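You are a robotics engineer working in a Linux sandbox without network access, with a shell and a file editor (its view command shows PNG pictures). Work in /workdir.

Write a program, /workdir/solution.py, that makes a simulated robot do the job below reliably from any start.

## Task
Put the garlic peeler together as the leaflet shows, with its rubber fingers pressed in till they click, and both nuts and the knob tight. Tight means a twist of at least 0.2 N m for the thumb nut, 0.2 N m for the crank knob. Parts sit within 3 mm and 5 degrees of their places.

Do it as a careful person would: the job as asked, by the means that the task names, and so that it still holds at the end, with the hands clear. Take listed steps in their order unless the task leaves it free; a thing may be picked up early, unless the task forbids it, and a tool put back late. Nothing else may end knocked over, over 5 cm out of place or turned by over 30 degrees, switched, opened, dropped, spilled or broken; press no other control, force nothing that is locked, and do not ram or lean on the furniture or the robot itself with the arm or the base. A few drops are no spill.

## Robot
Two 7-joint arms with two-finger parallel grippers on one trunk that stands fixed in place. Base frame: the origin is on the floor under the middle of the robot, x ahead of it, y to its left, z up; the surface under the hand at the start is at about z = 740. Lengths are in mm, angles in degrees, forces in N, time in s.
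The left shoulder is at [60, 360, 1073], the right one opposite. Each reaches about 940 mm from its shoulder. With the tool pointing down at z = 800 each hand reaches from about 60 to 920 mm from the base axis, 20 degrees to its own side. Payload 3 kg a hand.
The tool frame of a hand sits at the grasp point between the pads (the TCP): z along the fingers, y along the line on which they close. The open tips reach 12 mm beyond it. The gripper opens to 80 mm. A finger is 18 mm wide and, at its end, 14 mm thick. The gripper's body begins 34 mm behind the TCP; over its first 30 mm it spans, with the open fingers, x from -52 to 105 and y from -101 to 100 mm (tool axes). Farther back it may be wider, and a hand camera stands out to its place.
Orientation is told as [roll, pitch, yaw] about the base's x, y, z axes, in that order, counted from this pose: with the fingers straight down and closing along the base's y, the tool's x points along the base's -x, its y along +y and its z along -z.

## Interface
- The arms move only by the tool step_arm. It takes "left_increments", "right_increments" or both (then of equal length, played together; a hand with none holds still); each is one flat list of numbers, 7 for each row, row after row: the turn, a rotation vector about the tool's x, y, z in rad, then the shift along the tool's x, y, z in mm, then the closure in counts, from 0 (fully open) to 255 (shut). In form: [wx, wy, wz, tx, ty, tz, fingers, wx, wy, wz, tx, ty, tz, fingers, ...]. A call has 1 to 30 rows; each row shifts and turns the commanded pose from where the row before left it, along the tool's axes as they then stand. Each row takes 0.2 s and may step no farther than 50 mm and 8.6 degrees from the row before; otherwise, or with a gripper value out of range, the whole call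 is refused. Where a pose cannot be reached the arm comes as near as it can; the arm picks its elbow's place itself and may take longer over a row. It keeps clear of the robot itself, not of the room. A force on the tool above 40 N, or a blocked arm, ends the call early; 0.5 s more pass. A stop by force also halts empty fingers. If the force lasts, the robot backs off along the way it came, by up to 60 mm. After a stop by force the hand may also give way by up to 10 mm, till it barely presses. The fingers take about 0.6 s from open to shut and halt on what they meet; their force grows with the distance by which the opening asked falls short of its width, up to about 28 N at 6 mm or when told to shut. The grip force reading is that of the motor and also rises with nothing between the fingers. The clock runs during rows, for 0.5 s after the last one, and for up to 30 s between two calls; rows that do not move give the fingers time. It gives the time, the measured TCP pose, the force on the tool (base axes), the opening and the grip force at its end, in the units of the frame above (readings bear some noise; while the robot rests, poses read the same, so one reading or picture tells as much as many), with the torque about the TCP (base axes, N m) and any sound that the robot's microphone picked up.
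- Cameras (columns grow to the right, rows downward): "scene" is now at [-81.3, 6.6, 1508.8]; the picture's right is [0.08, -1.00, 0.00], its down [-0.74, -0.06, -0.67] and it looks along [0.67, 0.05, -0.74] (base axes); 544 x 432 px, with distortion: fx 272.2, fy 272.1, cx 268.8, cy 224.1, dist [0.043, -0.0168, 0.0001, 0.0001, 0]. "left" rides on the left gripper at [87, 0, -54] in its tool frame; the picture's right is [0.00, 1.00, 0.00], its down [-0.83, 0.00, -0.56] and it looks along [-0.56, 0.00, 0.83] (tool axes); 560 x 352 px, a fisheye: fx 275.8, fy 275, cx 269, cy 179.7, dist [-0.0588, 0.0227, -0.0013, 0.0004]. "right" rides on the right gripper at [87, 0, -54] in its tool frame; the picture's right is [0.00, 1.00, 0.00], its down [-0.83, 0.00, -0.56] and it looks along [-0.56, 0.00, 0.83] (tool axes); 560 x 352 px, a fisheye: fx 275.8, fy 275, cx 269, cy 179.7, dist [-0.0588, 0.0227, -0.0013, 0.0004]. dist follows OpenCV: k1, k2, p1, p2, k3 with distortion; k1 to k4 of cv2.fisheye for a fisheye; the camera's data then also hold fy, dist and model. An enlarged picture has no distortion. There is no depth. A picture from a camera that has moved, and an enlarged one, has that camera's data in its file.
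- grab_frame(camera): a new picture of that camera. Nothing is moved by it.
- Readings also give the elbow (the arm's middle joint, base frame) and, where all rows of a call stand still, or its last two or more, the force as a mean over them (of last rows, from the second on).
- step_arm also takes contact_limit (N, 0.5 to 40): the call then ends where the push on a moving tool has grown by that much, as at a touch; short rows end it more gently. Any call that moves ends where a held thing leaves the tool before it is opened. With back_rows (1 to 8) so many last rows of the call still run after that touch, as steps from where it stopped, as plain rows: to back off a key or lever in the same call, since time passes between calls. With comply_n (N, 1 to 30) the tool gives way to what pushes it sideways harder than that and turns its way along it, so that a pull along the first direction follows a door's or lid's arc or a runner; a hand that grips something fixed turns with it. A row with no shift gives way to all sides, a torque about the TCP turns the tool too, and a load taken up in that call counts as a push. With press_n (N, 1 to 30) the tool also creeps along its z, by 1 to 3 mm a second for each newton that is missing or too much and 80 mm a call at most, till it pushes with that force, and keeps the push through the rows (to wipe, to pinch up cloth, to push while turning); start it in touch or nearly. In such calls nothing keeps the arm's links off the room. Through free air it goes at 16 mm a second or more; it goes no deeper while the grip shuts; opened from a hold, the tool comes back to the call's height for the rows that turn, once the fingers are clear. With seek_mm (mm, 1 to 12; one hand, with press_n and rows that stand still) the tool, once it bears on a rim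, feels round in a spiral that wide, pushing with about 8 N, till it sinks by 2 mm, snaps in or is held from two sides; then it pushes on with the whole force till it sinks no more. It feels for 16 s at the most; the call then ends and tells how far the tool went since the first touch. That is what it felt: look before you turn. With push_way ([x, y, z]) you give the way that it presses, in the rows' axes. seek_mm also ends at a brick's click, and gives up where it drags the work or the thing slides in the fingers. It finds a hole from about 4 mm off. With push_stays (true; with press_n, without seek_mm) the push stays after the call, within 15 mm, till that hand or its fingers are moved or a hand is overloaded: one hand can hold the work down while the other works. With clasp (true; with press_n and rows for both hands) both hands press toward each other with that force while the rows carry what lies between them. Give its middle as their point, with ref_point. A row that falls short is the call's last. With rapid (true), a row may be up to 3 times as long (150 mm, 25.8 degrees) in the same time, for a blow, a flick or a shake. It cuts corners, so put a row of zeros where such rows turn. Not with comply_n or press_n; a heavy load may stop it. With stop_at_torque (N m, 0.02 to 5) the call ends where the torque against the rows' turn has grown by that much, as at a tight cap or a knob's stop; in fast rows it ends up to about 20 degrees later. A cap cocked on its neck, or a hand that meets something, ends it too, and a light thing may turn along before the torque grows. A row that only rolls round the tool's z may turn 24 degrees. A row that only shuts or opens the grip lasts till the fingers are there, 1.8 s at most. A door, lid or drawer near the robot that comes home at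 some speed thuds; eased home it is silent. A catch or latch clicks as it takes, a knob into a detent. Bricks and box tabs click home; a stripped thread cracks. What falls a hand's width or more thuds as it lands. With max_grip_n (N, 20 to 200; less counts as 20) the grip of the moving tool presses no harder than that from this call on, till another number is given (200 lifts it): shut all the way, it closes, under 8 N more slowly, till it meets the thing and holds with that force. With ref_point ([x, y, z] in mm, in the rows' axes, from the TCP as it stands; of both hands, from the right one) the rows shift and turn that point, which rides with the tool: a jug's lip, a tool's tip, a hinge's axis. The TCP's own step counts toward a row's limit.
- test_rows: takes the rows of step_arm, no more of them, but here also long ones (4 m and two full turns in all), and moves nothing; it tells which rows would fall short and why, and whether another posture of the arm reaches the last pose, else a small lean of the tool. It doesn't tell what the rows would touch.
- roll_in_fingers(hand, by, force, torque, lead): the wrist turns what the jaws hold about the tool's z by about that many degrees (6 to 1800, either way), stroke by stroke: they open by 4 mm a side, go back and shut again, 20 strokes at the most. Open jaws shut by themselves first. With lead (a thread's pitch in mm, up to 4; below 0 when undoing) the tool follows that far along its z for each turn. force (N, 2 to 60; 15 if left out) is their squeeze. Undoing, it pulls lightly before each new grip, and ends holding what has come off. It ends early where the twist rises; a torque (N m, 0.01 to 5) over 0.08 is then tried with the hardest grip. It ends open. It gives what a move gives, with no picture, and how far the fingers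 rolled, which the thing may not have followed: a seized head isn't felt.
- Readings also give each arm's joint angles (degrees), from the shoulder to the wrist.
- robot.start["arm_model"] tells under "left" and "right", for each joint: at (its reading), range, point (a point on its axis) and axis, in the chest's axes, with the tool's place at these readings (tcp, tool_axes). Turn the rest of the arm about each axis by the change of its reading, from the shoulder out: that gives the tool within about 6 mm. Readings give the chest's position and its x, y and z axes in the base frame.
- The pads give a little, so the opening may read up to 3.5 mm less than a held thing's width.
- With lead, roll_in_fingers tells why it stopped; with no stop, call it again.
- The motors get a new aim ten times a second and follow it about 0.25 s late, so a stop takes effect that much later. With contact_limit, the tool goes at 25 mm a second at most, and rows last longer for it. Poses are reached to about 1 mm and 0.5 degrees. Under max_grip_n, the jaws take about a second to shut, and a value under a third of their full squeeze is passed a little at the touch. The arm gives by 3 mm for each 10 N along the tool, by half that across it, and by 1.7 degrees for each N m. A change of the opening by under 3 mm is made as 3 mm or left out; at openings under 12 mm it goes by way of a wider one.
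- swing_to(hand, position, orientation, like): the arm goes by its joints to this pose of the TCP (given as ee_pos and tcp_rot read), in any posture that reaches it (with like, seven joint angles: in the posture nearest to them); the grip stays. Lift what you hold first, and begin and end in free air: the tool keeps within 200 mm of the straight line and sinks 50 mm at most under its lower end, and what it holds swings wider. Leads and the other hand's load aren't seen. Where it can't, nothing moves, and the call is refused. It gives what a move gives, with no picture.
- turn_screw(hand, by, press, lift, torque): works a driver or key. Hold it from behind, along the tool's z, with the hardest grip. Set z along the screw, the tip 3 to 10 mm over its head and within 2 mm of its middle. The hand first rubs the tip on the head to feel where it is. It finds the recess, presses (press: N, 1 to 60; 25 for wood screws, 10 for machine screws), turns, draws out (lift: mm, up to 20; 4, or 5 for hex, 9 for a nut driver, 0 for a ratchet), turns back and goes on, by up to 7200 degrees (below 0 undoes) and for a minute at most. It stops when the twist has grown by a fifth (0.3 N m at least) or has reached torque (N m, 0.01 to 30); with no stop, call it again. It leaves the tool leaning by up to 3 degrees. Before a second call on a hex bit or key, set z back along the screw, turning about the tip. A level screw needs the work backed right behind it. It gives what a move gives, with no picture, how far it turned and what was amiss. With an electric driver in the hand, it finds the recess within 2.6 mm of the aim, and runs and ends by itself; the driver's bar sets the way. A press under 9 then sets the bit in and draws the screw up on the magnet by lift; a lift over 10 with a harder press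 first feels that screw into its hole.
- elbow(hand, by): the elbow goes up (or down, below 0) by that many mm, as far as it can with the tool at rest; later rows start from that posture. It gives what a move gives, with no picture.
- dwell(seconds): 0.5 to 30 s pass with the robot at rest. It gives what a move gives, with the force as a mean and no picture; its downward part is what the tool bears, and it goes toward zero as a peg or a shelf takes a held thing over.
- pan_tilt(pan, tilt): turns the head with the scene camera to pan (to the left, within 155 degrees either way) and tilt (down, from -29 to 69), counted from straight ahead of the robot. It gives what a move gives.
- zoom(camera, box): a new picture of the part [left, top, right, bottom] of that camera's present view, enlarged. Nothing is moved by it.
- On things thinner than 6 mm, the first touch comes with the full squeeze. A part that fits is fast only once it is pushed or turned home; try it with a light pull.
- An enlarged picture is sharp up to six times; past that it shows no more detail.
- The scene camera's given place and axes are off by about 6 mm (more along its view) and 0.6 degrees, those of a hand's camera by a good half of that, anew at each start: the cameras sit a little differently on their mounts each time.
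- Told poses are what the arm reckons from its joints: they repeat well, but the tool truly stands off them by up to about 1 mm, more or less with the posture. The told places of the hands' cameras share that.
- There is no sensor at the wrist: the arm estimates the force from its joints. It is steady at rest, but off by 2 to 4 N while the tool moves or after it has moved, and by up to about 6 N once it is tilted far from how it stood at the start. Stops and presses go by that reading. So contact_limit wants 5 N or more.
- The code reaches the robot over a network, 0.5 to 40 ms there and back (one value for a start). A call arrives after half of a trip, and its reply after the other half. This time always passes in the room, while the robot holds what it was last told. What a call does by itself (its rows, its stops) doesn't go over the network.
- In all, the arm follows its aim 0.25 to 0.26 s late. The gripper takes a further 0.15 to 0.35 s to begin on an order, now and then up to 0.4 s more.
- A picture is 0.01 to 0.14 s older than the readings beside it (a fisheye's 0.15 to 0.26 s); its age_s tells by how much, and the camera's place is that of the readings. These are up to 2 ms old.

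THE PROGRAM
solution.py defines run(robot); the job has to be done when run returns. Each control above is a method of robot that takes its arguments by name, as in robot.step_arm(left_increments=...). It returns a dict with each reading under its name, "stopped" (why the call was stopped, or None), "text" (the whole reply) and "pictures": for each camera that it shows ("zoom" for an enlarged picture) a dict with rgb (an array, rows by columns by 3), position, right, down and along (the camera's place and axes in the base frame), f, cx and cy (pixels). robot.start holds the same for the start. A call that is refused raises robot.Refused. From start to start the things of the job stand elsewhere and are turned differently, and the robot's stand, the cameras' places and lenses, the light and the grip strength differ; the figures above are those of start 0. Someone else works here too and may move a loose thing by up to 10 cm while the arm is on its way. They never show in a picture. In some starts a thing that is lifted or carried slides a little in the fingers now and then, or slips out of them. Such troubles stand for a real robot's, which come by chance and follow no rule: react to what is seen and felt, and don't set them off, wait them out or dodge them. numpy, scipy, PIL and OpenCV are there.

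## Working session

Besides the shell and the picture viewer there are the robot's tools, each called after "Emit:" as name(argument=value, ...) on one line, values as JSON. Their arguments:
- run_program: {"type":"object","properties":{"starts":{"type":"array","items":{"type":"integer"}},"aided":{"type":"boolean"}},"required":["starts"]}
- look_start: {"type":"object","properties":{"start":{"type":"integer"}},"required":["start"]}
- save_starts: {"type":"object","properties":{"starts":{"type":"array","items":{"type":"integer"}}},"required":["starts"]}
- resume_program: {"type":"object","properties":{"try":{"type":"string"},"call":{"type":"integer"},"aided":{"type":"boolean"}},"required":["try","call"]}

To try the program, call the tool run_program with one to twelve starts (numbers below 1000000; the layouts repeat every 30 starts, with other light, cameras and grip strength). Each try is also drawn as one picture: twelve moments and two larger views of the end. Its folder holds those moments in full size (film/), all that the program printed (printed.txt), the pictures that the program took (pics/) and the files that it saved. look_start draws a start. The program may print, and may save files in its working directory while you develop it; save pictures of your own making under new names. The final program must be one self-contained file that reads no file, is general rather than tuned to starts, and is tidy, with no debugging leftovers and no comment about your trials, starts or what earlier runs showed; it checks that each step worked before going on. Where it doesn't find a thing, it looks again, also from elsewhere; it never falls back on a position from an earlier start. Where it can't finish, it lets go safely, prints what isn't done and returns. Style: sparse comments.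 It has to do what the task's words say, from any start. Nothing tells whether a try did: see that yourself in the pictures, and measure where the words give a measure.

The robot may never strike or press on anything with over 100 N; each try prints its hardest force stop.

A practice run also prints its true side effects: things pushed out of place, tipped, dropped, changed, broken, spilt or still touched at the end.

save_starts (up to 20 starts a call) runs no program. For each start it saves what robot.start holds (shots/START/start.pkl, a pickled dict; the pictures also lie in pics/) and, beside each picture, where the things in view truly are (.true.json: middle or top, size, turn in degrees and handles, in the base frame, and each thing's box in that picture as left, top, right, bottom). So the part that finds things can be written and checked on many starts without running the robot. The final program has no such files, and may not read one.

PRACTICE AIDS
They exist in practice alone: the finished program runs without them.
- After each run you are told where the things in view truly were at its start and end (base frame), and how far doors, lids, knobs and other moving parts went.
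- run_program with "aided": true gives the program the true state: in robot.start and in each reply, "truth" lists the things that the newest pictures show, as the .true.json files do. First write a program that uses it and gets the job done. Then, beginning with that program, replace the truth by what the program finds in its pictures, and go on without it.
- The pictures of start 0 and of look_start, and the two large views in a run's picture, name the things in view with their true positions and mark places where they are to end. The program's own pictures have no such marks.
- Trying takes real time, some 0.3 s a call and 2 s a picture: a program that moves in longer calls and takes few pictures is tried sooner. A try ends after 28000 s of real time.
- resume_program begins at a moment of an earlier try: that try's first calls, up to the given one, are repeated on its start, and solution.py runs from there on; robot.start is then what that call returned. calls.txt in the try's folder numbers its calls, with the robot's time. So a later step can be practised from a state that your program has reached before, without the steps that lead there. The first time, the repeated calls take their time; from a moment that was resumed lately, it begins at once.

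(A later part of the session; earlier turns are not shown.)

```bash
cd /workdir; ls; wc -l src/*.py; ls runs | tail -20
```

```text
dev
mont.py
pics
runs
shots
solution.py
src
start0
v
  308 src/a_shapes.py
  224 src/b_vision.py
  188 src/c_survey.py
  338 src/d_arm.py
  155 src/e_plan.py
  357 src/f_job.py
  400 src/g_steps.py
 1970 total
039_start75
039_start98
040_start101
040_start75
041_start100
041_start102
041_start103
041_start90
041_start93
041_start95
041_start96
041_start99
042_start102
042_start105
042_start90
042_start93
042_start95
042_start96
042_start98
042_start99
```

```bash
cd /workdir; cat src/g_steps.py
```

```text
# ---------------------------------------------------------------- the steps of the leaflet

STEPS = ['pan', 'rotor'] + ['finger'] * 6 + ['shaft', 'drum', 'bar', 'nut', 'nut', 'bush', 'crank', 'knob']
PITCH = 1.5
FIRM = 31

# What a part is centred by, and its height over the table. Counted from its place: how high it is clear of all,
# where it can first meet something, and how far it has to sink by a light touch. Last, the push that it gets.
Seat = namedtuple('Seat', 'on height clear contact entered push')
SEATS = {
    'pan': Seat('base', 14, 38, 11, 8, 0),
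    'rotor': Seat('base', 25, 27, 17, 3, 18),
    'finger': Seat('rotor', 27, 16, 8, 4, 18),
    'shaft': Seat('rotor', 45.5, 45, 14.1, 3, 20),
    'drum': Seat('rotor', 18.5, 124, 18, 8, 0),
    'bar': Seat('base', 92, 50, 24, 3, 12),
    'nut': Seat('base', 102, 24, 14, 11.5, 10),
    'bush': Seat('bar', 92, 50, 28, 6, 28),
    'crank': Seat('shaft', 110, 32, 11, 3, 20),
    'knob': Seat('shaft', 122, 22, 11, 9.5, 10),
}
CRANK_STOP = shift(77, -27.5, 144) @ facing(180, -80)


class Assembly(Workbench):
    sighted = False

    def support(self, kind):
        return next((thing for thing in self.all(SEATS[kind].on) if thing.fitted), self.first('base'))

    def goals(self, kind):
        """The poses that a part of this kind may take next."""
        support = self.support(kind)
        T = flat(*support.place[:2], TABLE + SEATS[kind].height, bearing(support.pose[:, 0]))
        if kind in COUNTS:
            places = [T @ shift(*p) for p in (ROTOR_HOLES if kind == 'finger' else ((POST, 0), (-POST, 0)))]
            taken = [thing.place for thing in self.all(kind) if thing.fitted]
            places = [U for U in places if all(norm(U[:2, 3] - p[:2]) > 15 for p in taken)]
            return turned(max(places, key=lambda U: U[0, 3]) if kind == 'finger' else places[0], 15)
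        return turned(T, {'crank': 60, 'knob': 20}.get(kind, SYMMETRY[kind]))

    def best_goal(self, arm, thing, grip):
        goals = [shift(z=2) @ T for T in self.goals(thing.kind)]
        _, goal = easiest(arm, goals, grip, thing, SEATS[thing.kind].clear + 20)
        return None if goal is None else shift(z=-2) @ goal

    def planner(self, thing, arms):
        """How to take a part: to fit it, to pass it to the other hand, or to tip it up."""
        kind = thing.kind
        if lean(thing.pose) < 45:
            grips = [FROM_THE_TOP[kind]] if kind == 'finger' else GRIPS[kind]
            return choose(arms, thing, self.goals(kind), grips, SEATS[kind].clear + 20)
        if kind not in FROM_THE_TOP:
            return choose(arms, thing, None, tumbled_pinches(thing, (48, 43)))
        givers = [arm for arm in arms if self.best_goal(arm.other, thing, FROM_THE_TOP[kind]) is not None]
        return choose(givers, thing, None, GRIPS[kind] if kind == 'finger' else tumbled_pinches(thing, (0,)))

    def clear_ahead(self):
        """Sets aside what could no longer be gripped when its turn comes."""
        for other in [part for part in self.loose() if norm(part.place - self.first('base').place) < 260] * 2:
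            earlier = {part: self.goals(part.kind)[0] for part in self.loose(STEPS[:STEPS.index(other.kind)])}
            alone = {part: AWAY for part in self.loose() if part is not other} | earlier
            if earlier and other.kind != 'shaft' and not suppose(alone, self.grippable, other):
                with suppress(Stuck):
                    self.set_aside(other, lambda: suppose(earlier, self.planner, other, self.arms))

    def look_ahead(self, thing):
        """Has the hand that will fit a part measure its seat while still empty; returns the arm that is to take it."""
        kind = thing.kind
        arm, grip, _, goal, _ = self.planner(thing, self.arms)
        seat = apply(self.goals(kind)[0], thing.cloud)
        covered = ((thing.bounds[0] < seat.max(0)) & (thing.bounds[1] > seat.min(0)))[:2].all()
        self.sighted = self.support(kind).fitted and not covered
        if self.sighted and lean(thing.pose) < 45:
            self.sight_seat(arm, kind, goal, grip.tool)
        elif self.sighted and kind in FROM_THE_TOP:
            grip = FROM_THE_TOP[kind]
            self.sight_seat(arm.other, kind, self.best_goal(arm.other, thing, grip), grip.tool)
        return arm

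    def fetch(self, kind):
        """Gets a part of this kind into the hand that will fit it."""
        parts = self.loose([kind])
        if not parts:
            raise Trouble(f'a {kind} is not to be seen')
        parts = [part for part in parts if part.bounds[0, 2] > TABLE + 25] or parts
        self.clear_ahead()
        for _ in range(10):
            thing = cheapest(parts, lambda part: self.planner(part, self.arms))
            if not thing:
                thing = cheapest(parts, self.grippable) or parts[0]
                self.set_aside(thing, lambda: self.planner(thing, self.arms))
                continue
            arm = self.look_ahead(thing)
            plan = self.take(thing, lambda _: self.planner(thing, [arm]))
            if plan and lean(thing.pose) < 45:
                return plan.arm
            if plan and kind in FROM_THE_TOP:
                return self.hand_over(plan.arm)
            if plan:
                self.put_anywhere(plan.arm, facing(0, -24 if lean(thing.pose) < 135 else -31) @ plan.arm.hold)
        raise Trouble(f'the {kind} is out of reach')

    def hand_over(self, giver):
        """Passes a part that lay flat to the other hand, which takes it from its top."""
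        taker, thing = giver.other, giver.load
        grip = FROM_THE_TOP[thing.kind]
        for z, x in [(z, x) for z in range(830, 980, 30) for x in (470, 430, 510)]:
            offer = shift(x, 0, z) @ facing(-90 * giver.sign, -45)
            reach = offer @ giver.hold @ grip.tool
            if giver.room(offer) > 15 and min(self.clearance(reach @ shift(*back), 30, [thing])
                                              for back in ((0, 0, 0), (-45, 0, -70))) > 15:
                break
        giver.travel(offer)
        self.check_hold(giver)
        thing.pose = giver.pose @ giver.hold
        taker.open(28, wait=False)
        taker.travel(thing.pose @ grip.tool @ shift(z=-130))
        try:
            self.receive(taker, thing, grip)
        except Trouble:
            taker.open(28)
            taker.withdraw(100)
            taker.park()
            raise
        giver.open(28)
        taker.load = thing
        giver.withdraw(120)
        giver.park()
        return taker

    def receive(self, taker, thing, grip):
        reach, views, period = thing.pose @ grip.tool, [], thing.shape.period
        for back in ((-45, 0, -70), (0, 0, -30)):
            taker.glide(reach @ shift(*back), 30)
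            views.append(taker.look(apply(thing.pose, thing.shape.points), 8, thing)[0])
            slack = (3, 3, 1.5, 1, 1, 0.01 + period / 20)
            thing.pose, share = locate(views[-1], thing.shape, thing.pose, 4, period / 2, slack, reach)
            if share < 0.35:
                raise Trouble(f'the {thing.kind} is not seen by the other hand')
        thing.pose, _ = refine(views, thing.shape, thing.pose, reach, (3, 3, 3, 2, 2, 0.01), 1.5)
        roll = bearing((inv(thing.pose) @ reach)[:, 0])
        reach = thing.pose @ turn('z', roll) @ grip.tool
        taker.glide(reach @ shift(z=-22))
        taker.trim(reach @ shift(z=-22))
        if not taker.slide(reach[:3, 3] - taker.pose[:3, 3], 4, contact_limit=8):
            raise Trouble('the hands met')
        taker.hold = inv(taker.pose) @ thing.pose
        taker.shut()
        if taker.width < 8:
            raise Trouble(f'the other hand missed the {thing.kind}')

    def sight_seat(self, arm, kind, goal, grip):
        """Measures what the part is to sit on; returns the goal as corrected."""
        support, tool = self.support(kind), goal @ grip
        relative = inv(support.pose) @ goal
        arm.other.park()
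        if kind == 'bar':
            ends = []
            for x in (-POST, POST):
                self.measure(arm, support, tool, 'stud', shift(x))
                ends.append(apply(support.pose, (x, 0, 0)))
            support.move(flat(*np.mean(ends, 0), bearing(ends[1] - ends[0])))
        else:
            marks = {'pan': ('boss',), 'rotor': ('boss',), 'nut': ('stud', shift(relative[0, 3])),
                     'bush': ('bearing',), 'knob': ('stud', shift(z=-28.5))}
            self.measure(arm, support, tool, *marks.get(kind, ()))
        return support.pose @ relative

    def insert(self, arm):
        """Brings the load down into its place, or onto its thread; returns that place."""
        thing = arm.load
        seat = SEATS[thing.kind]
        for attempt in range(3):
            self.check_hold(arm)
            goal = self.best_goal(arm, thing, Grip(inv(arm.hold), arm.girth, 0))
            if goal is None:
                break
            if attempt or not self.sighted:
                goal = self.sight_seat(arm, thing.kind, goal, inv(arm.hold))
            arm.travel(shift(z=seat.clear) @ goal @ inv(arm.hold))
            self.check_hold(arm)
            if thing.kind in THREADED and (norm(arm.hold[:2, 3]) > 2.5 or lean(arm.hold) < 175):
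                break
            arm.glide(shift(z=seat.clear) @ goal @ inv(arm.hold))
            self.snapped = False
            (self.lower_over_studs if thing.kind == 'bar' else self.lower)(arm, goal, seat.contact)
            left = thing.place[2] - goal[2, 3]
            if thing.kind == 'finger' and not self.snapped:
                arm.press(seat.push)
            elif left > seat.entered and seat.push:
                arm.seek(seat.push)
            elif left > seat.entered:
                arm.stir(shift(z=left - 2) @ goal, 1.8)
                arm.sink(goal[2, 3] - 1.5)
            if thing.place[2] - goal[2, 3] < seat.entered:
                return goal
            arm.slide((0, 0, goal[2, 3] + seat.clear - thing.place[2]), 5, 3)
        raise Trouble(f'the {thing.kind} does not go in')

    def lower_over_studs(self, arm, goal, contact):
        """Sees that both studs have entered the bar; pushed with one end still on top, it would tilt and jam."""
        tops = shift(z=contact) @ goal
        for size in (0, 1.8, 2.5, 3.2):
            self.lower(arm, shift(z=-2) @ tops, 2)
            if size:
                arm.stir(shift(z=-3.5) @ tops, size)
            arm.sink(tops[2, 3] - 6)
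            self.check_hold(arm)
            if apply(arm.pose @ arm.hold, [(POST, 0, 0), (-POST, 0, 0)])[:, 2].max() < tops[2, 3] - 2.5:
                return arm.sink(goal[2, 3] - 1.5)
            arm.slide((0, 0, 20), 4, 3)
            self.check_hold(arm)
        raise Trouble('the bar does not go over the studs')

    def press_home(self, arm, goal):
        """Pushes the load home; a finger has to click."""
        kind = arm.load.kind
        if kind == 'finger':
            if not self.snapped:
                arm.press(FIRM)
            if not self.snapped:
                self.tamp(arm, goal[2, 3] + 59, 0)
            if not self.snapped:
                print('Not done: a finger has not clicked')
        elif SEATS[kind].push:
            arm.press(SEATS[kind].push)
        if kind == 'bush':
            self.tamp(arm, goal[2, 3] + 37, 18)

    def tamp(self, arm, height, opening):
        """Pushes a part down with the fingertips on its top, where it cannot slide between them."""
        arm.open(arm.girth + PLAY)
        arm.slide((0, 0, height - arm.pose[2, 3]), 5)
        arm.counts = round(255 * (1 - opening / 80))
        arm.play([], 1)
        arm.press(FIRM)

    def crank_stop(self, helper):
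        """A pose in which the shut jaws keep the crank from going round, near the line of the posts."""
        base = self.first('base').pose
        base = base @ turn('z', 0 if base[1, 0] * helper.sign > 0 else 180)
        for a in sorted(range(-90, 91, 6), key=abs):
            stop = base @ turn('z', a) @ CRANK_STOP
            way = [stop @ shift(z=-back) for back in (0, 20, 50, 110)]
            if all(self.clearance(T, 0) > 2 and helper.strain(T) < 2 for T in way):
                return stop
        raise Trouble('the crank cannot be held')

    def screw_on(self, arm, goal):
        """Turns the load down and tells whether it got tight; for the knob the other hand holds the crank."""
        helper = arm.other if arm.load.kind == 'knob' else None
        if not helper:
            return self.turn_down(arm, goal)
        stop = self.crank_stop(helper)
        helper.counts = 255
        helper.travel(stop @ shift(z=-110))
        try:
            helper.slide(stop[:3, 3] - helper.pose[:3, 3], 8, contact_limit=8)
            return self.turn_down(arm, goal)
        finally:
            helper.withdraw(110)
            helper.park()

    def turn_down(self, arm, goal):
        thing, left = arm.load, arm.load.place[2] - goal[2, 3]
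        upright = arm.coordinates(goal @ GRIPS[thing.kind][0].tool) * (1, 1, 1, 0, 0, 0) + (0, 0, 0, 0, 0, 40)
        upright = shift(*-goal[:3, 3]) @ arm.from_coordinates(upright)
        for angle in (720, 720, 720, 360, 360, 360):
            arm.open(42, wait=False)
            reply = self.call('roll_in_fingers', hand=arm.side, by=angle, force=25, torque=0.28, lead=PITCH)
            left = max(0, left - PITCH * reply['fingers rolled'] / 360)
            thing.pose = shift(*thing.place[:2], goal[2, 3] + left)
            arm.glide(shift(*thing.place) @ upright)
            if (reply['stopped'] or left < 1) and self.tighten(arm, thing, upright):
                return left < 3
        return False

    def tighten(self, arm, thing, upright):
        """Twists until, twice running, the torque has risen or the part has stayed behind the slipping jaws."""
        firm, stopped, before = 0, False, np.nan
        for _ in range(7):
            view, _ = arm.look(apply(thing.pose, thing.shape.points), 10, thing)
            T, share = locate(view, thing.shape, thing.pose, 6, 30, (6, 6, 0.5, 0.01, 0.01, 3))
            angle = bearing(T[:, 0]) if share > FOUND else np.nan
            firm = firm + 1 if stopped or abs(wrap(angle - before, 60)) < 11 else 0
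            if share > FOUND:
                thing.pose = flat(*T[:2, 3], thing.place[2], angle)
            if firm == 2:
                return True
            arm.trim(shift(*thing.place) @ upright)
            stopped, before = arm.twist(), angle
            arm.glide(shift(*thing.place) @ upright)
        return False

    def fit(self, kind):
        for _ in range(2):
            arm = self.fetch(kind)
            thing = arm.load
            goal = self.insert(arm)
            if kind not in THREADED:
                self.press_home(arm, goal)
            elif not self.screw_on(arm, goal):
                print(f'Not done: the {kind} does not get tight')
            self.let_go(arm, arm.girth + PLAY + 2)
            if kind not in THREADED:
                thing.pose = goal
            if kind in THREADED or kind == 'finger' or self.sits(arm, thing):
                thing.pose = shift(z=goal[2, 3] - thing.place[2]) @ thing.pose
                thing.fitted = self.support(kind).fitted = True
                return self.support(kind).riders.append(thing)
        raise Trouble(f'the {kind} does not sit in its place')

    def sits(self, arm, thing):
        place = thing.place
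        self.spot(arm, thing, 9, 6)
        return norm(thing.place - place) < 4.5

    def look_at_seat(self, kind):
        """Returns a part that has fallen onto the place where it was to go."""
        goals = self.goals(kind)
        thing = Thing(kind, shift(z=10) @ goals[0])
        self.things = [other for other in self.things if other.fitted or other.kind != kind] + [thing]
        shape, arm = thing.shape, self.arms[int(thing.place[1] < 0)]
        around = Shape([], [apply(T, shape.points[::5]) + 10 * UP for T in goals])
        span, sweep = max(15, shape.radius / 3), 20 if kind == 'bar' else shape.period / 2
        arm.other.park()
        arm.travel(viewpoint(arm, facing(0), thing, around, np.eye(4)))
        view, _ = arm.look(around.points, span + 10, thing)
        guesses = [shift(z=z) @ goals[0] @ spin(tilt) for z in range(0, int(SEATS[kind].contact) + 6, 6)
                   for tilt in ((0, 0, 0), (8, 0, 0), (-8, 0, 0), (0, 8, 0), (0, -8, 0))]
        slack = (6, 6, 3, 4, 4, 3 if sweep else 0.01)
        thing.pose, share = best_of((locate(view, shape, T, span, sweep, slack, T) for T in guesses), 0.9)
        if share < 0.65:
            raise Lost(thing, 'is not on its seat')
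        self.support(kind).fitted = True
        return thing

    def survey(self, kind=None):
        fallen = []
        if kind in self.strayed:
            with suppress(Trouble):
                fallen.append(self.look_at_seat(kind))
        self.take_stock(self.scene_views(), fallen)
        self.look_around()
        for thing in self.loose(self.strayed.intersection(BULKY, [kind])) if not fallen else ():
            self.measure(self.arms[int(thing.place[1] < 0)], thing, facing(0))

    def tidy_up(self):
        """Brings back the bar's rails if the bar has fallen on them and pushed them away."""
        if 'bar' not in self.strayed:
            return
        self.survey()
        rails = self.first('rails')
        places = alike(rails, rails.origin)
        if min(norm(apply(T - rails.pose, rails.cloud), axis=1).max() for T in places) > 28:
            plan = self.take(rails, lambda arms: choose(arms, rails, places, pinches(55, 14, 44, (0, 180))))
            self.put_down(required(plan, rails).arm, plan.goal @ plan.grip.tool @ plan.arm.hold)

    def persist(self, step, *arguments):
        """Does a step; after trouble it frees the hands, looks at the table anew and tries again."""
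        self.doubts.clear()
        for attempt in range(12):
            try:
                if attempt:
                    self.free_hands()
                    self.survey(*arguments)
                return step(*arguments)
            except (Trouble, self.robot.Refused) as trouble:
                print(f'Trouble: {trouble}')
                if isinstance(trouble, Lost):
                    self.strayed.add(trouble.thing.kind)
        raise Trouble('giving up')

    def free_hands(self):
        for arm in self.arms:
            if arm.load:
                arm.other.park()
                self.put_back(arm)
        for arm in self.arms:
            arm.park()


def run(robot):
    job = Assembly(robot)
    done = 0
    try:
        job.persist(job.get_bearings)
        for kind in STEPS:
            job.persist(job.fit, kind)
            done += 1
        job.persist(job.tidy_up)
    except Trouble:
        print('Not done:', ', '.join(STEPS[done:]) or "putting back the bar's rails")
    try:
        job.persist(job.free_hands)
    except Trouble:
        print('Not done: clearing the hands')
```

```bash
cd /workdir; cat src/f_job.py src/e_plan.py
```

```text
# ---------------------------------------------------------------- finding, taking and putting down

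COUNTS = {'finger': 6, 'nut': 2}
THREADED = ('nut', 'knob')
FOUND = 0.45
ADRIFT = (9, 9, 9, 1, 1, 3)


class Workbench(Cell):
    def first(self, kind):
        if not self.all(kind):
            raise Trouble(f'the {kind} is not to be seen')
        return self.all(kind)[0]

    def loose(self, kinds=GRIPS):
        return [thing for thing in self.things if thing.kind in kinds and not thing.fitted]

    def missing(self):
        return [kind for kind in PATCHES for _ in range(COUNTS.get(kind, 1) - len(self.all(kind)))]

    def scene_views(self):
        for arm in self.arms:
            arm.park()
        self.call('pan_tilt', pan=3, tilt=50)
        self.call('dwell', seconds=0.5)
        whole = View(self.robot.grab_frame(camera='scene')['pictures']['scene'], self.scene)
        views = []
        for xs in ((190, 560), (540, 980)):
            for ys in ((-660, -180), (-200, 280), (260, 740)):
                uv = whole.project([(x, y, z) for x in xs for y in ys for z in (TABLE, TABLE + 60)])
                low, high = np.maximum(uv.min(0) - 2, 0), np.minimum(uv.max(0) + 2, whole.rgb.shape[1::-1])
                views.append(View(self.zoom(self.scene, low, high), self.scene))
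        return views

    def take_stock(self, views, keep=()):
        """Renews what is known of the loose things."""
        self.top = Chart(views)
        self.things = [thing for thing in self.things if thing.fitted or thing in keep]
        self.things += filter(None, [self.top.leaflet()])
        self.add_missing(self.top)
        moved = 'bar' in self.strayed and self.top.find('rails', self.things, ())
        for rails in self.all('rails') if moved else ():
            rails.pose = moved.pose

    def add_missing(self, chart):
        chart.fallen = self.strayed.intersection(BULKY, self.missing())
        for thing in self.things:
            chart.account(thing)
        for kind in self.missing():
            alone = kind not in ('shaft', 'rails') or kind in self.strayed
            thing = alone and chart.find(kind, self.things, self.doubts[kind])
            if thing:
                if kind in self.strayed and thing.radius < 50:
                    self.perch(thing, chart.clearest(thing.place).pose[:3, 3])
                self.things.append(thing)
                self.add_belongings(thing, self.strayed)

    def perch(self, thing, eye):
        """Raises a small part along the line of sight onto what would otherwise hide it."""
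        centre = apply(thing.pose, thing.shape.centre)
        ray = (eye - centre) / (eye - centre)[2]
        below = [other for other in self.things if other.kind in ('base', 'pan', 'rotor', 'bar', 'block')]
        for lift in (*range(104, 98, -1), *range(36, 4, -1)):
            foot = centre + lift * ray - (centre[2] - TABLE + 1) * UP
            searched = any(norm(centre + lift * ray - point) < 15 for point in self.doubts[thing.kind])
            if not searched and any(other.distance(foot[None])[0] < 0.5 for other in below):
                thing.pose = shift(*lift * ray) @ thing.pose
                return

    def add_belongings(self, thing, but=()):
        thing.riders = [part for part in belongings(thing) if not self.all(part.kind) and part.kind not in but]
        self.things += thing.riders

    def look_around(self):
        """Searches from above and behind, with the hands' cameras, for what the head's camera has not found."""
        for arm in self.arms:
            for x, y in ((740, 110), (720, 420), (500, 480), (500, 150)):
                tool = shift(x, y * arm.sign, 980) @ facing(-168 * arm.sign)
                if self.missing() and arm.strain(tool) < 2 and arm.room(tool) > 25:
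                    arm.travel(tool)
                    self.add_missing(Chart([arm.look(apply(tool @ arm.eye, [(0, 0, 300)]), 400, None)[0]]))
            arm.park()
        if self.all('block') and not self.all('shaft'):
            self.add_belongings(self.first('block'))

    def get_bearings(self):
        """Finds everything, and the errors in the three cameras' mounts."""
        views = self.scene_views()
        self.take_stock(views)
        marks = sorted([self.first('rotor'), self.first('block')], key=lambda thing: -thing.place[1])
        marks.append(self.first('base'))
        seen = [(self.top.clearest(thing.place), thing.shape, thing.pose) for thing in marks]
        for arm, thing in zip(self.arms, marks):
            self.calibrate_hand(arm, thing)
            if arm.sign * marks[2].place[1] >= 0:
                self.measure(arm, marks[2], facing(0))
            arm.park()
        misfit, _ = calibrate(self.scene, seen, [thing.pose for thing in marks])
        if misfit > 4:
            raise Trouble('the cameras disagree')
        self.take_stock(views)
        self.first('base').move(resting('base', *marks[2].place[:2], bearing(marks[2].pose[:, 0])))
        self.look_around()

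    def calibrate_hand(self, arm, thing):
        sightings = []
        azimuth = arm.coordinates(thing.pose @ facing(0))[1]
        for yaw, pitch in ((60, 0), (0, 25), (-30, 0), (-120, 0)):
            tools = []
            for a, p in product((0, 20, -20), (0, -15, 15, -35)):
                tool = facing(azimuth + (yaw + a) * arm.sign, pitch + p)
                tool = shift(*(thing.place - apply(tool @ arm.eye, (0, 0, 140 + 1.3 * thing.shape.radius)))) @ tool
                if arm.room(tool) > 25:
                    tools.append((arm.strain(tool) + abs(a) / 50 + abs(p) / 40, tool))
            cost, tool = min(tools, key=lambda pair: pair[0], default=(np.inf, None))
            if cost < np.inf:
                arm.travel(tool)
                span = 18 if sightings else 40
                view, _ = arm.look(apply(thing.pose, thing.shape.points), span, thing)
                guesses = [shift(*depth * view.pose[:3, 2]) @ thing.pose for depth in (0, 7, -7, 14, -14)]
                T, share = best_of((locate(view, thing.shape, T, span, 6, ADRIFT) for T in guesses), 0.9)
                if share < FOUND:
                    raise Lost(thing, 'is not where it was')
                thing.move(resting(thing.kind, *T[:2, 3], bearing(T[:, 0])))
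                sightings.append((view, thing.shape, T))
        for _ in range(3 if len(sightings) >= 3 else 0):
            misfit, T = calibrate(arm.camera, sightings)
            if misfit < 0.3:
                return thing.move(T)
            sightings = [(view, shape, locate(view, shape, T, 5, 0, ADRIFT)[0]) for view, shape, _ in sightings]
        if len(sightings) < 3 or misfit > 0.8:
            raise Trouble(f'the {arm.side} camera could not be checked')
        thing.move(T)

    def spot(self, arm, thing, span, sweep, shape=None, offset=np.eye(4), earlier=None):
        """Looks at a thing, or at a mark on it, from where the hand is; an earlier view adds the height."""
        shape = shape or thing.shape
        T = thing.pose @ offset
        stray = thing.kind in self.strayed and thing in self.loose()
        doubt = stray and not thing.seen
        view, _ = arm.look(apply(T, shape.points), span + (shape.radius / 2 + 15 if doubt else 4), thing)
        lying = 45 < lean(T) < 165
        twist = 3.0 if shape.period or lying else 0.01
        frame = shift(*apply(T, shape.centre))
        tries = [T, nudge(frame, (0, 0, 0, 0, 0, 180)) @ T] if lying and not thing.seen else [T]
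        tries += [T @ SAGGING] if thing.kind == 'crank' and T[2, 3] > TABLE + 100 else []
        slack = (6, 6, 1, 0.01, 0.01, twist)
        U, share = best_of(locate(view, shape, U, span, sweep * (twist > 1), slack) for U in tries)
        if shape is not thing.shape and share < 0.65:
            U, share = best_of([(U, share)] + [locate(view, shape, shift(x, y) @ T, 2, 0, slack)
                                               for x, y in product((0, 4, -4), repeat=2)])
        if doubt and share < 0.78:
            U, share = best_of([(U, share), self.examine(view, thing)])
        if share < (0.3 if stray and not doubt else FOUND):
            self.doubts[thing.kind].append(apply(T, shape.centre))
            raise Lost(thing, 'is not where it was')
        if earlier and norm(apply(U, shape.centre)[:2] - frame[:2, 3]) < (6 if stray else 2.5):
            tilt = 2.0 if stray else 0.01
            U, _ = refine([earlier, view], shape, U, frame, (6, 6, 3, tilt, tilt, twist), 3 if stray else 1.5)
        if thing.fitted or thing.kind == 'base':
            U[2, 3] = T[2, 3]
        thing.move(U @ inv(offset))
        thing.seen = True
        return view

    def examine(self, view, thing):
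        """Fits a part that may have fallen: whichever way up, on the table or on top of something."""
        kind = thing.kind
        stances = [np.eye(4)] + TUMBLES[kind][0] if kind in TUMBLES else [thing.pose]
        stances += [turn('y', a) for a in (9, 17, 25) if kind in BULKY]
        anchor = TUMBLES[kind][1] if kind == 'crank' else thing.shape.centre
        seen_at = apply(thing.pose, anchor)
        ray = self.head - seen_at
        fits, expected = [], max(0, thing.bounds[0, 2] - TABLE)
        for height in [expected] + [z for z in range(0, 50 if kind in BULKY else 25, 12) if abs(z - expected) > 5]:
            for T in stances:
                T = shift(z=height) @ set_down(thing, T)
                point, shape, level = apply(T, anchor), shape_of(kind, T), abs(T[2, 2]) > 0.99
                T = shift(*(seen_at + ray / ray[2] * (point[2] - seen_at[2]) - point)) @ T
                sweep = min(shape.period / 2, 14 if kind == 'bar' else 180) if level else 180
                tilt = 0.01 if level and not height else 3
                T, _ = locate(view, shape, T, 22, sweep, (6, 6, 3, tilt, tilt, 3), shift(*apply(T, anchor)))
                T, share = refine([view], shape, T, T @ shift(*shape.centre),
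                                  (2, 2, 2, tilt, tilt, 12 if shape.period == 60 else tilt), 1.2)
                lift = apply(T, thing.cloud)[:, 2].min() - TABLE
                fits.append((T, share - max(abs(lift - expected) / 300, (-5 - lift) / 15)))
            if best_of(fits)[1] > 0.65:
                break
        return best_of(fits)

    def measure(self, arm, thing, tool, mark=None, offset=np.eye(4)):
        """Goes and looks, with the hand turned like the tool."""
        shape = SHAPES[mark or thing.kind]
        arm.travel(viewpoint(arm, tool, thing, shape, thing.pose @ offset))
        sweep = 30 if shape.period == 60 or thing.kind == 'finger' else 14
        return self.spot(arm, thing, max(12, shape.radius / 4), sweep, shape, offset)

    def take(self, thing, planner):
        """Lifts a thing as the planner says, once it and its close neighbours have been seen from near by."""
        arm, grip, pose, _, _ = required(planner(self.arms), thing)
        arm.other.park()
        arm.open(grip.width + PLAY, wait=False)
        hand = apply(pose @ grip.tool, np.vstack(jaws(grip.width + PLAY) + [PALM]))
        for other in self.things:
            known = other is thing or other.seen or other.kind in ('rails', 'leaflet')
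            if not known and other.distance(hand).min() < 6:
                self.measure(arm, other, pose @ grip.tool)
        view = self.measure(arm, thing, pose @ grip.tool)
        plan = planner([arm])
        if not plan:
            return None
        grip, thing.pose = plan.grip, plan.pose
        arm.open(grip.width + PLAY, wait=False)
        rise = max(36, thing.bounds[1, 2] + 25 - (thing.pose @ grip.tool)[2, 3])
        arm.travel(shift(z=rise) @ thing.pose @ grip.tool)
        self.spot(arm, thing, 5, 5, earlier=view)
        self.grasp(arm, thing, grip, rise - 10)
        return plan

    def grasp(self, arm, thing, grip, rise):
        tool = thing.pose @ grip.tool
        up = thing.pose[:3, 2] / thing.pose[2, 2] if thing.kind in BULKY else UP
        arm.glide(shift(*rise * up) @ tool)
        arm.trim(shift(*rise * up) @ tool)
        reached = arm.slide((tool[2, 3] - arm.pose[2, 3]) * up, 5, contact_limit=9)
        if reached or arm.pose[2, 3] - tool[2, 3] < 2.5:
            arm.shut()
        squared = thing.kind == 'finger' and grip.width < 30
        if abs(arm.width - (14 if squared else grip.width)) > 5:
            arm.shunned.append((tool, 5, 7))
            self.let_go(arm, grip.width + PLAY)
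            raise Lost(thing, 'could not be gripped')
        for other in self.things:
            other.riders = [rider for rider in other.riders if rider is not thing]
        for rider in thing.riders:
            rider.fitted = True
        if squared:
            skew = wrap(bearing(arm.pose[:, 1]) + 90 - bearing(thing.pose[:, 2]), 180)
            thing.pose = nudge(shift(*arm.pose[:3, 3]), (0, 0, 0, 0, 0, skew)) @ thing.pose
        arm.load, arm.hold = thing, inv(arm.pose) @ thing.pose
        thing.origin, thing.riders = thing.pose, []
        arm.slide((0, 0, 25), 6, 0)
        arm.slide((0, 0, 15), 10, 3)

    def check_hold(self, arm):
        """Sees how the part sits in the fingers."""
        thing = arm.load
        view, tool = arm.look(apply(arm.pose @ arm.hold, thing.shape.points), 10, thing)
        twist = 3.0 if thing.shape.period or thing.kind == 'finger' else 1.0
        held = tool @ arm.hold
        spins = thing.kind in THREADED or thing.kind == 'shaft' and lean(thing.origin) > 45 and lean(arm.hold) > 150
        T, share = locate(view, thing.shape, held, 3, 30 if spins else 3, (3, 2, 0.3, 1, 2, twist), tool)
        held = held @ turn('z', bearing((inv(held) @ T)[:, 0])) if spins else held
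        for drop in (0, 8, 16, 24):
            if share < 0.55 or not drop and norm(apply(T - held, thing.shape.centre)) > 2.5:
                U, better = locate(view, thing.shape, shift(z=-drop) @ held, 6, 18, (4, 4, 1, 1, 1, 6),
                                   tool @ turn('x', 90))
                if better > share + 0.12:
                    T, share = U, better
        slide = inv(T) @ held
        if share >= FOUND:
            arm.hold = inv(tool) @ T
        if share < FOUND or norm(apply(slide - np.eye(4), inv(arm.hold)[:3, 3])) > 7 or angle_between(T, held) > 12:
            raise Trouble(f'the {thing.kind} has slid in the hand')

    def lower(self, arm, goal, contact):
        """Lowers the load until it is in its place or bears on something."""
        tool = goal @ inv(arm.hold)
        arm.glide(shift(z=contact + 3.5) @ tool, 8)
        arm.trim(shift(z=contact + 3.5) @ tool, arm.hold[:3, 3])
        arm.sink(goal[2, 3] - 1.5)

    def let_go(self, arm, opening):
        arm.open(opening)
        arm.slide((0, 0, 20), 7, 0)
        arm.slide((0, 0, 25), rest=3)

    def put_down(self, arm, goal):
        thing = arm.load
        arm.travel(shift(z=40) @ goal @ inv(arm.hold))
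        self.lower(arm, goal, 30)
        self.let_go(arm, arm.girth + PLAY)
        thing.pose, thing.seen = shift(z=goal[2, 3] - thing.place[2]) @ thing.pose, False

    def put_anywhere(self, arm, stance):
        """Lets the load go just over a free spot, turned like the stance; it may fall over there."""
        thing = arm.load
        palm = apply(set_down(thing, stance) @ inv(arm.hold), PALM)
        for T in self.free_spots(thing, stance, 45):
            T = shift(z=max(3, TABLE + 3 - palm[:, 2].min())) @ T
            if effort(arm, T @ inv(arm.hold), arm.girth + PLAY, thing, 100) < 2.5:
                self.put_down(arm, T)
                return self.strayed.add(thing.kind)
        self.put_down(arm, thing.origin)

    def put_back(self, arm):
        """Puts the load down where it came from, or else on a free spot."""
        thing = arm.load
        _, goal = easiest(arm, alike(thing, thing.origin), Grip(inv(arm.hold), arm.girth, 0), thing)
        if goal is not None:
            self.put_down(arm, goal)
        else:
            self.put_anywhere(arm, turn('y', 35) if thing.kind in FROM_THE_TOP else facing(0) @ arm.hold)

    def free_spots(self, thing, stance, step):
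        """Poses on the bare table, the roomiest and handiest first."""
        spots = []
        for yaw in range(0, 360, step):
            T = set_down(thing, turn('z', yaw) @ stance)
            area = apply(T, thing.cloud[::2])
            for x in range(300, 721, 30):
                for y in range(-420, 421, 30):
                    gap = self.gap(area + (x, y, 0), [thing])
                    if gap > 10 and self.top.on_table(ring(thing.radius + 30, TABLE, x, y)):
                        cost = np.hypot(x - 480, y) / 400 + norm(thing.place[:2] - (x, y)) / 800 - gap / 40
                        spots.append((cost + 0.25 * self.luck.random(), shift(x, y) @ T))
        return [T for _, T in sorted(spots, key=lambda spot: spot[0])]

    def set_aside(self, thing, usable):
        """Moves a thing to a free spot at which it is usable."""
        arms = [arm for arm in self.arms if choose([arm], thing, None, any_grip(thing))]
        if not arms:
            return self.make_room(thing)
        stance = thing.pose if toppled(thing) else np.eye(4) if thing.kind != 'finger' else inv(LYING)
        for T in self.free_spots(thing, stance, 45 if len(alike(thing, stance)) < 3 else 360)[:200]:
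            def planner(arms):
                return choose(arms, thing, alike(thing, T), any_grip(thing))

            then = suppose({thing: T}, usable)
            if then and then.cost < (4.5 if toppled(thing) else 2) and planner(arms):
                plan = self.take(thing, planner)
                return plan and self.put_down(plan.arm, plan.goal @ plan.grip.tool @ plan.arm.hold)
        raise Stuck(f'there is no spot for the {thing.kind}')

    def grippable(self, thing):
        return choose(self.arms, thing, None, any_grip(thing))

    def make_room(self, thing):
        """Moves a neighbour that keeps the hands from a thing."""
        neighbours = sorted(self.loose(), key=lambda other: other.distance(thing.place[None])[0])[1:6]
        for other in sorted(neighbours, key=lambda other: other.kind == 'shaft'):
            if suppose({other: AWAY}, self.grippable, thing) and self.grippable(other):
                return self.set_aside(other, lambda: self.grippable(thing) and self.grippable(other))
        raise Stuck(f'the {thing.kind} is out of reach')


def cheapest(things, planner):
    plans = [(planner(thing), thing) for thing in things]
    return min((pair for pair in plans if pair[0]), key=lambda pair: pair[0].cost, default=(None, None))[1]


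def required(plan, thing):
    if not plan:
        raise Stuck(f'the {thing.kind} is out of reach')
    return plan


# ---------------------------------------------------------------- choosing grips

Grip = namedtuple('Grip', 'tool width cost')
Plan = namedtuple('Plan', 'arm grip pose goal cost')
PLAY = 10.0
AWAY = shift()


def pinches(x, z, width, yaws=(0,), pitches=(0, 15, -12, 30), frame=np.eye(4), cost=0.0):
    rise = {p: 12 * np.cos(np.radians(p)) + 9 * np.sin(np.radians(abs(p))) - 12 for p in pitches}
    return [Grip(frame @ shift(x, 0, z + rise[p]) @ facing(yaw, p), width, cost + abs(p) / 25)
            for yaw in yaws for p in pitches]


def finger_pinches():
    """Across a lying finger or by its ends, also askew."""
    grips = []
    for skew in (0, 15, -15, 30, -30):
        width = 15 / np.cos(np.radians(skew)) + 18 * np.tan(np.radians(abs(skew)))
        for x in {0: (0, 7, -7, 13), 15: (0, 4, -4), 30: (0,)}[abs(skew)]:
            grips += pinches(x, 6.1, width, (skew, skew + 180), (0, 15, -12, 30, 42), LYING,
                             abs(skew) / 12 + abs(x) / 20)
    for skew in (0, 9, -9, 18, -18, 27, -27):
        for aside in (0, 3, -3) if abs(skew) < 20 else (0,):
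            grips += pinches(aside, 6.1, 40, (0, 180), (0, 15, -12, 30), LYING @ turn('z', 90 + skew),
                             0.3 + abs(skew) / 10 + abs(aside) / 5)
    return grips


GRIPS = {
    'pan': [Grip(shift(0, 75.6 * s, 20.5) @ facing(0, 0, -17 * s), 1.5, 0) for s in (1, -1)],
    'rotor': pinches(0, 26, 28, range(0, 60, 10)),
    'finger': pinches(-9, 6.1, 14, pitches=(0,), frame=LYING),
    'shaft': pinches(0, 59, 14, (0, 15, 30, 45), (0, 15, -12)),
    'drum': [Grip(shift(0, 67.1 * s, 71.5) @ facing(0, 44), 4.7, 0) for s in (1, -1)],
    'bar': [grip for x in (0, 20, -20, 40, -40) for grip in pinches(x, 13, 38, cost=abs(x) / 50)],
    'nut': pinches(0, 15.5, 27, pitches=(0,)),
    'bush': pinches(0, 24, 28),
    'crank': pinches(3, 13.7, 25.2, pitches=(0, -12)),
    'knob': pinches(0, 15.5, 27, pitches=(0,)),
}
# further grips that serve only to bring a part to a better place
SHIFTING_GRIPS = {
    'finger': finger_pinches(),
    'bar': [grip for x in (0, 70, 100) for grip in pinches(x, 13, 38, (0, 180), (0, 15, -12, 30, 42), cost=x / 60)],
    'nut': pinches(0, 14, 28, (0, 15, 30, 45), (0, 15, -12, 30, 42), cost=0.2),
    'bush': pinches(0, 20, 28, pitches=(42,)),
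    'crank': pinches(20, 13.7, 24, (0,), (0, -12)) + pinches(3, 13.7, 25.2, (0, 180), (15, 30))
             + pinches(HANDLE, 40, 22, range(0, 360, 30), cost=1.5),
    'knob': pinches(0, 15, 28, (0, 15, 30, 45), (0, 15, -12, 30, 42), cost=0.2),
}
# lying parts that are passed to the other hand, and its grip from their top
FROM_THE_TOP = {kind: Grip(shift(z=z) @ turn('x', 180), 14, 0) for kind, z in (('finger', 35), ('shaft', 62))}
SYMMETRY = {'pan': 15, 'rotor': 60, 'finger': 15, 'shaft': 60, 'drum': 15, 'bar': 180, 'nut': 60,
            'bush': 15, 'crank': 360, 'knob': 60, 'rails': 180}


def tumbled_pinches(thing, pitches, yaws=(0,)):
    """Across a toppled part, with the hand's back toward the part's top."""
    _, point, width = TUMBLES[thing.kind]
    x, y, z = apply(thing.pose, point)
    heading = bearing(thing.pose[:, 2 if lean(thing.pose) < 165 else 0])
    frame = flat(x, y, max(z, thing.bounds[0, 2] + 14.5, TABLE + 13.5), heading)
    return pinches(0, 0, width, yaws, pitches, inv(thing.pose) @ frame)


def any_grip(thing):
    if toppled(thing):
        return tumbled_pinches(thing, (0, 15, -12, 30), (0, 180))
    return GRIPS[thing.kind] + SHIFTING_GRIPS.get(thing.kind, [])


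def turned(T, step):
    return [T @ turn('z', a) for a in range(0, 360, step)]


def alike(thing, T):
    """The poses in which the thing looks and stands as it does in T."""
    return turned(T, SYMMETRY[thing.kind]) if abs(T[2, 2]) > 0.96 or lean(T) < 45 else [T]


def suppose(poses, question, *arguments):
    """The answer to a question if things had other poses."""
    actual = {thing: thing.pose for thing in poses}
    for thing, pose in poses.items():
        thing.pose = pose
    answer = question(*arguments)
    for thing, pose in actual.items():
        thing.pose = pose
    return answer


def effort(arm, tool, opening, thing, rise):
    """The cost of coming straight down to a pose, to take the thing or with the thing in hand."""
    gap = 30.0
    for z in (0, 12, 28, 50, 80, 120):
        gap = min(gap, arm.cell.clearance(shift(z=z) @ tool, opening, [thing]))
        if gap < 1:
            return np.inf
    return max(arm.strain(tool), arm.strain(shift(z=rise) @ tool)) + 3 / gap


def easiest(arm, poses, grip, thing, rise=100, bound=np.inf):
    best = (bound, None)
    for strain, T in sorted(((arm.strain(T @ grip.tool), T) for T in poses), key=lambda pair: pair[0]):
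        if strain + 0.1 >= best[0]:
            break
        best = min(best, (effort(arm, T @ grip.tool, grip.width + PLAY, thing, rise), T), key=lambda pair: pair[0])
    return best


def choose(arms, thing, goals, grips, rise=100):
    """The best arm and grip for bringing a thing to one of the goals, or just for lifting it."""
    best = Plan(None, None, None, None, np.inf)
    poses = alike(thing, thing.pose)
    for grip in sorted(grips, key=lambda grip: grip.cost):
        for arm in arms:
            bound = best.cost - grip.cost - 0.1
            if bound < 0.15:
                return best
            pick, pose = easiest(arm, poses, grip, thing, bound=bound)
            if pose is None:
                continue
            place, goal = easiest(arm, goals, grip, thing, rise, bound + 0.1 - pick) if goals else (0.1, pose)
            if goal is not None:
                best = Plan(arm, grip, pose, goal, pick + place + grip.cost)
    return best if best.arm else None


def viewpoint(arm, tool, subject, shape, T):
    """A clear pose, turned like the tool if that can be, from which the camera sees the shape well and steeply."""
    centre, points = apply(T, shape.centre), apply(T, shape.points[::3])
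    least = max(135, 2.3 * shape.radius)
    best = (np.inf, None)
    for yaw, extra, slant, aside in product((0, 45, -45, 90, -90, 180), (0, 35, 75, 130), (0, 12, 24),
                                            (0, 20, -20, 32, -32)):
        cost = extra / 250 + slant / 80 + abs(aside) / 120 + np.sqrt(abs(yaw) / 30)
        if cost >= best[0]:
            continue
        distance = least + extra
        angle = min(np.degrees(np.arctan(shape.radius / distance)) + 6 + slant, 45)
        ray = (turn('x', aside) @ turn('y', -angle))[:3, 2]
        U = turn('z', yaw) @ tool
        U = shift(*(centre - apply(U, arm.eye[:3, 3] + distance * ray))) @ U
        if arm.room(U) > 12:
            cost += arm.strain(U) / 3
            if cost < best[0]:
                view = arm.preview(U, subject)
                cost += 2 * (1 - view.unhidden(points, view.project(points)).mean())
                best = min(best, (cost, U), key=lambda pair: pair[0])
    if best[1] is None:
        raise Trouble(f'there is no place from which to look at the {subject.kind}')
    return best[1]
```

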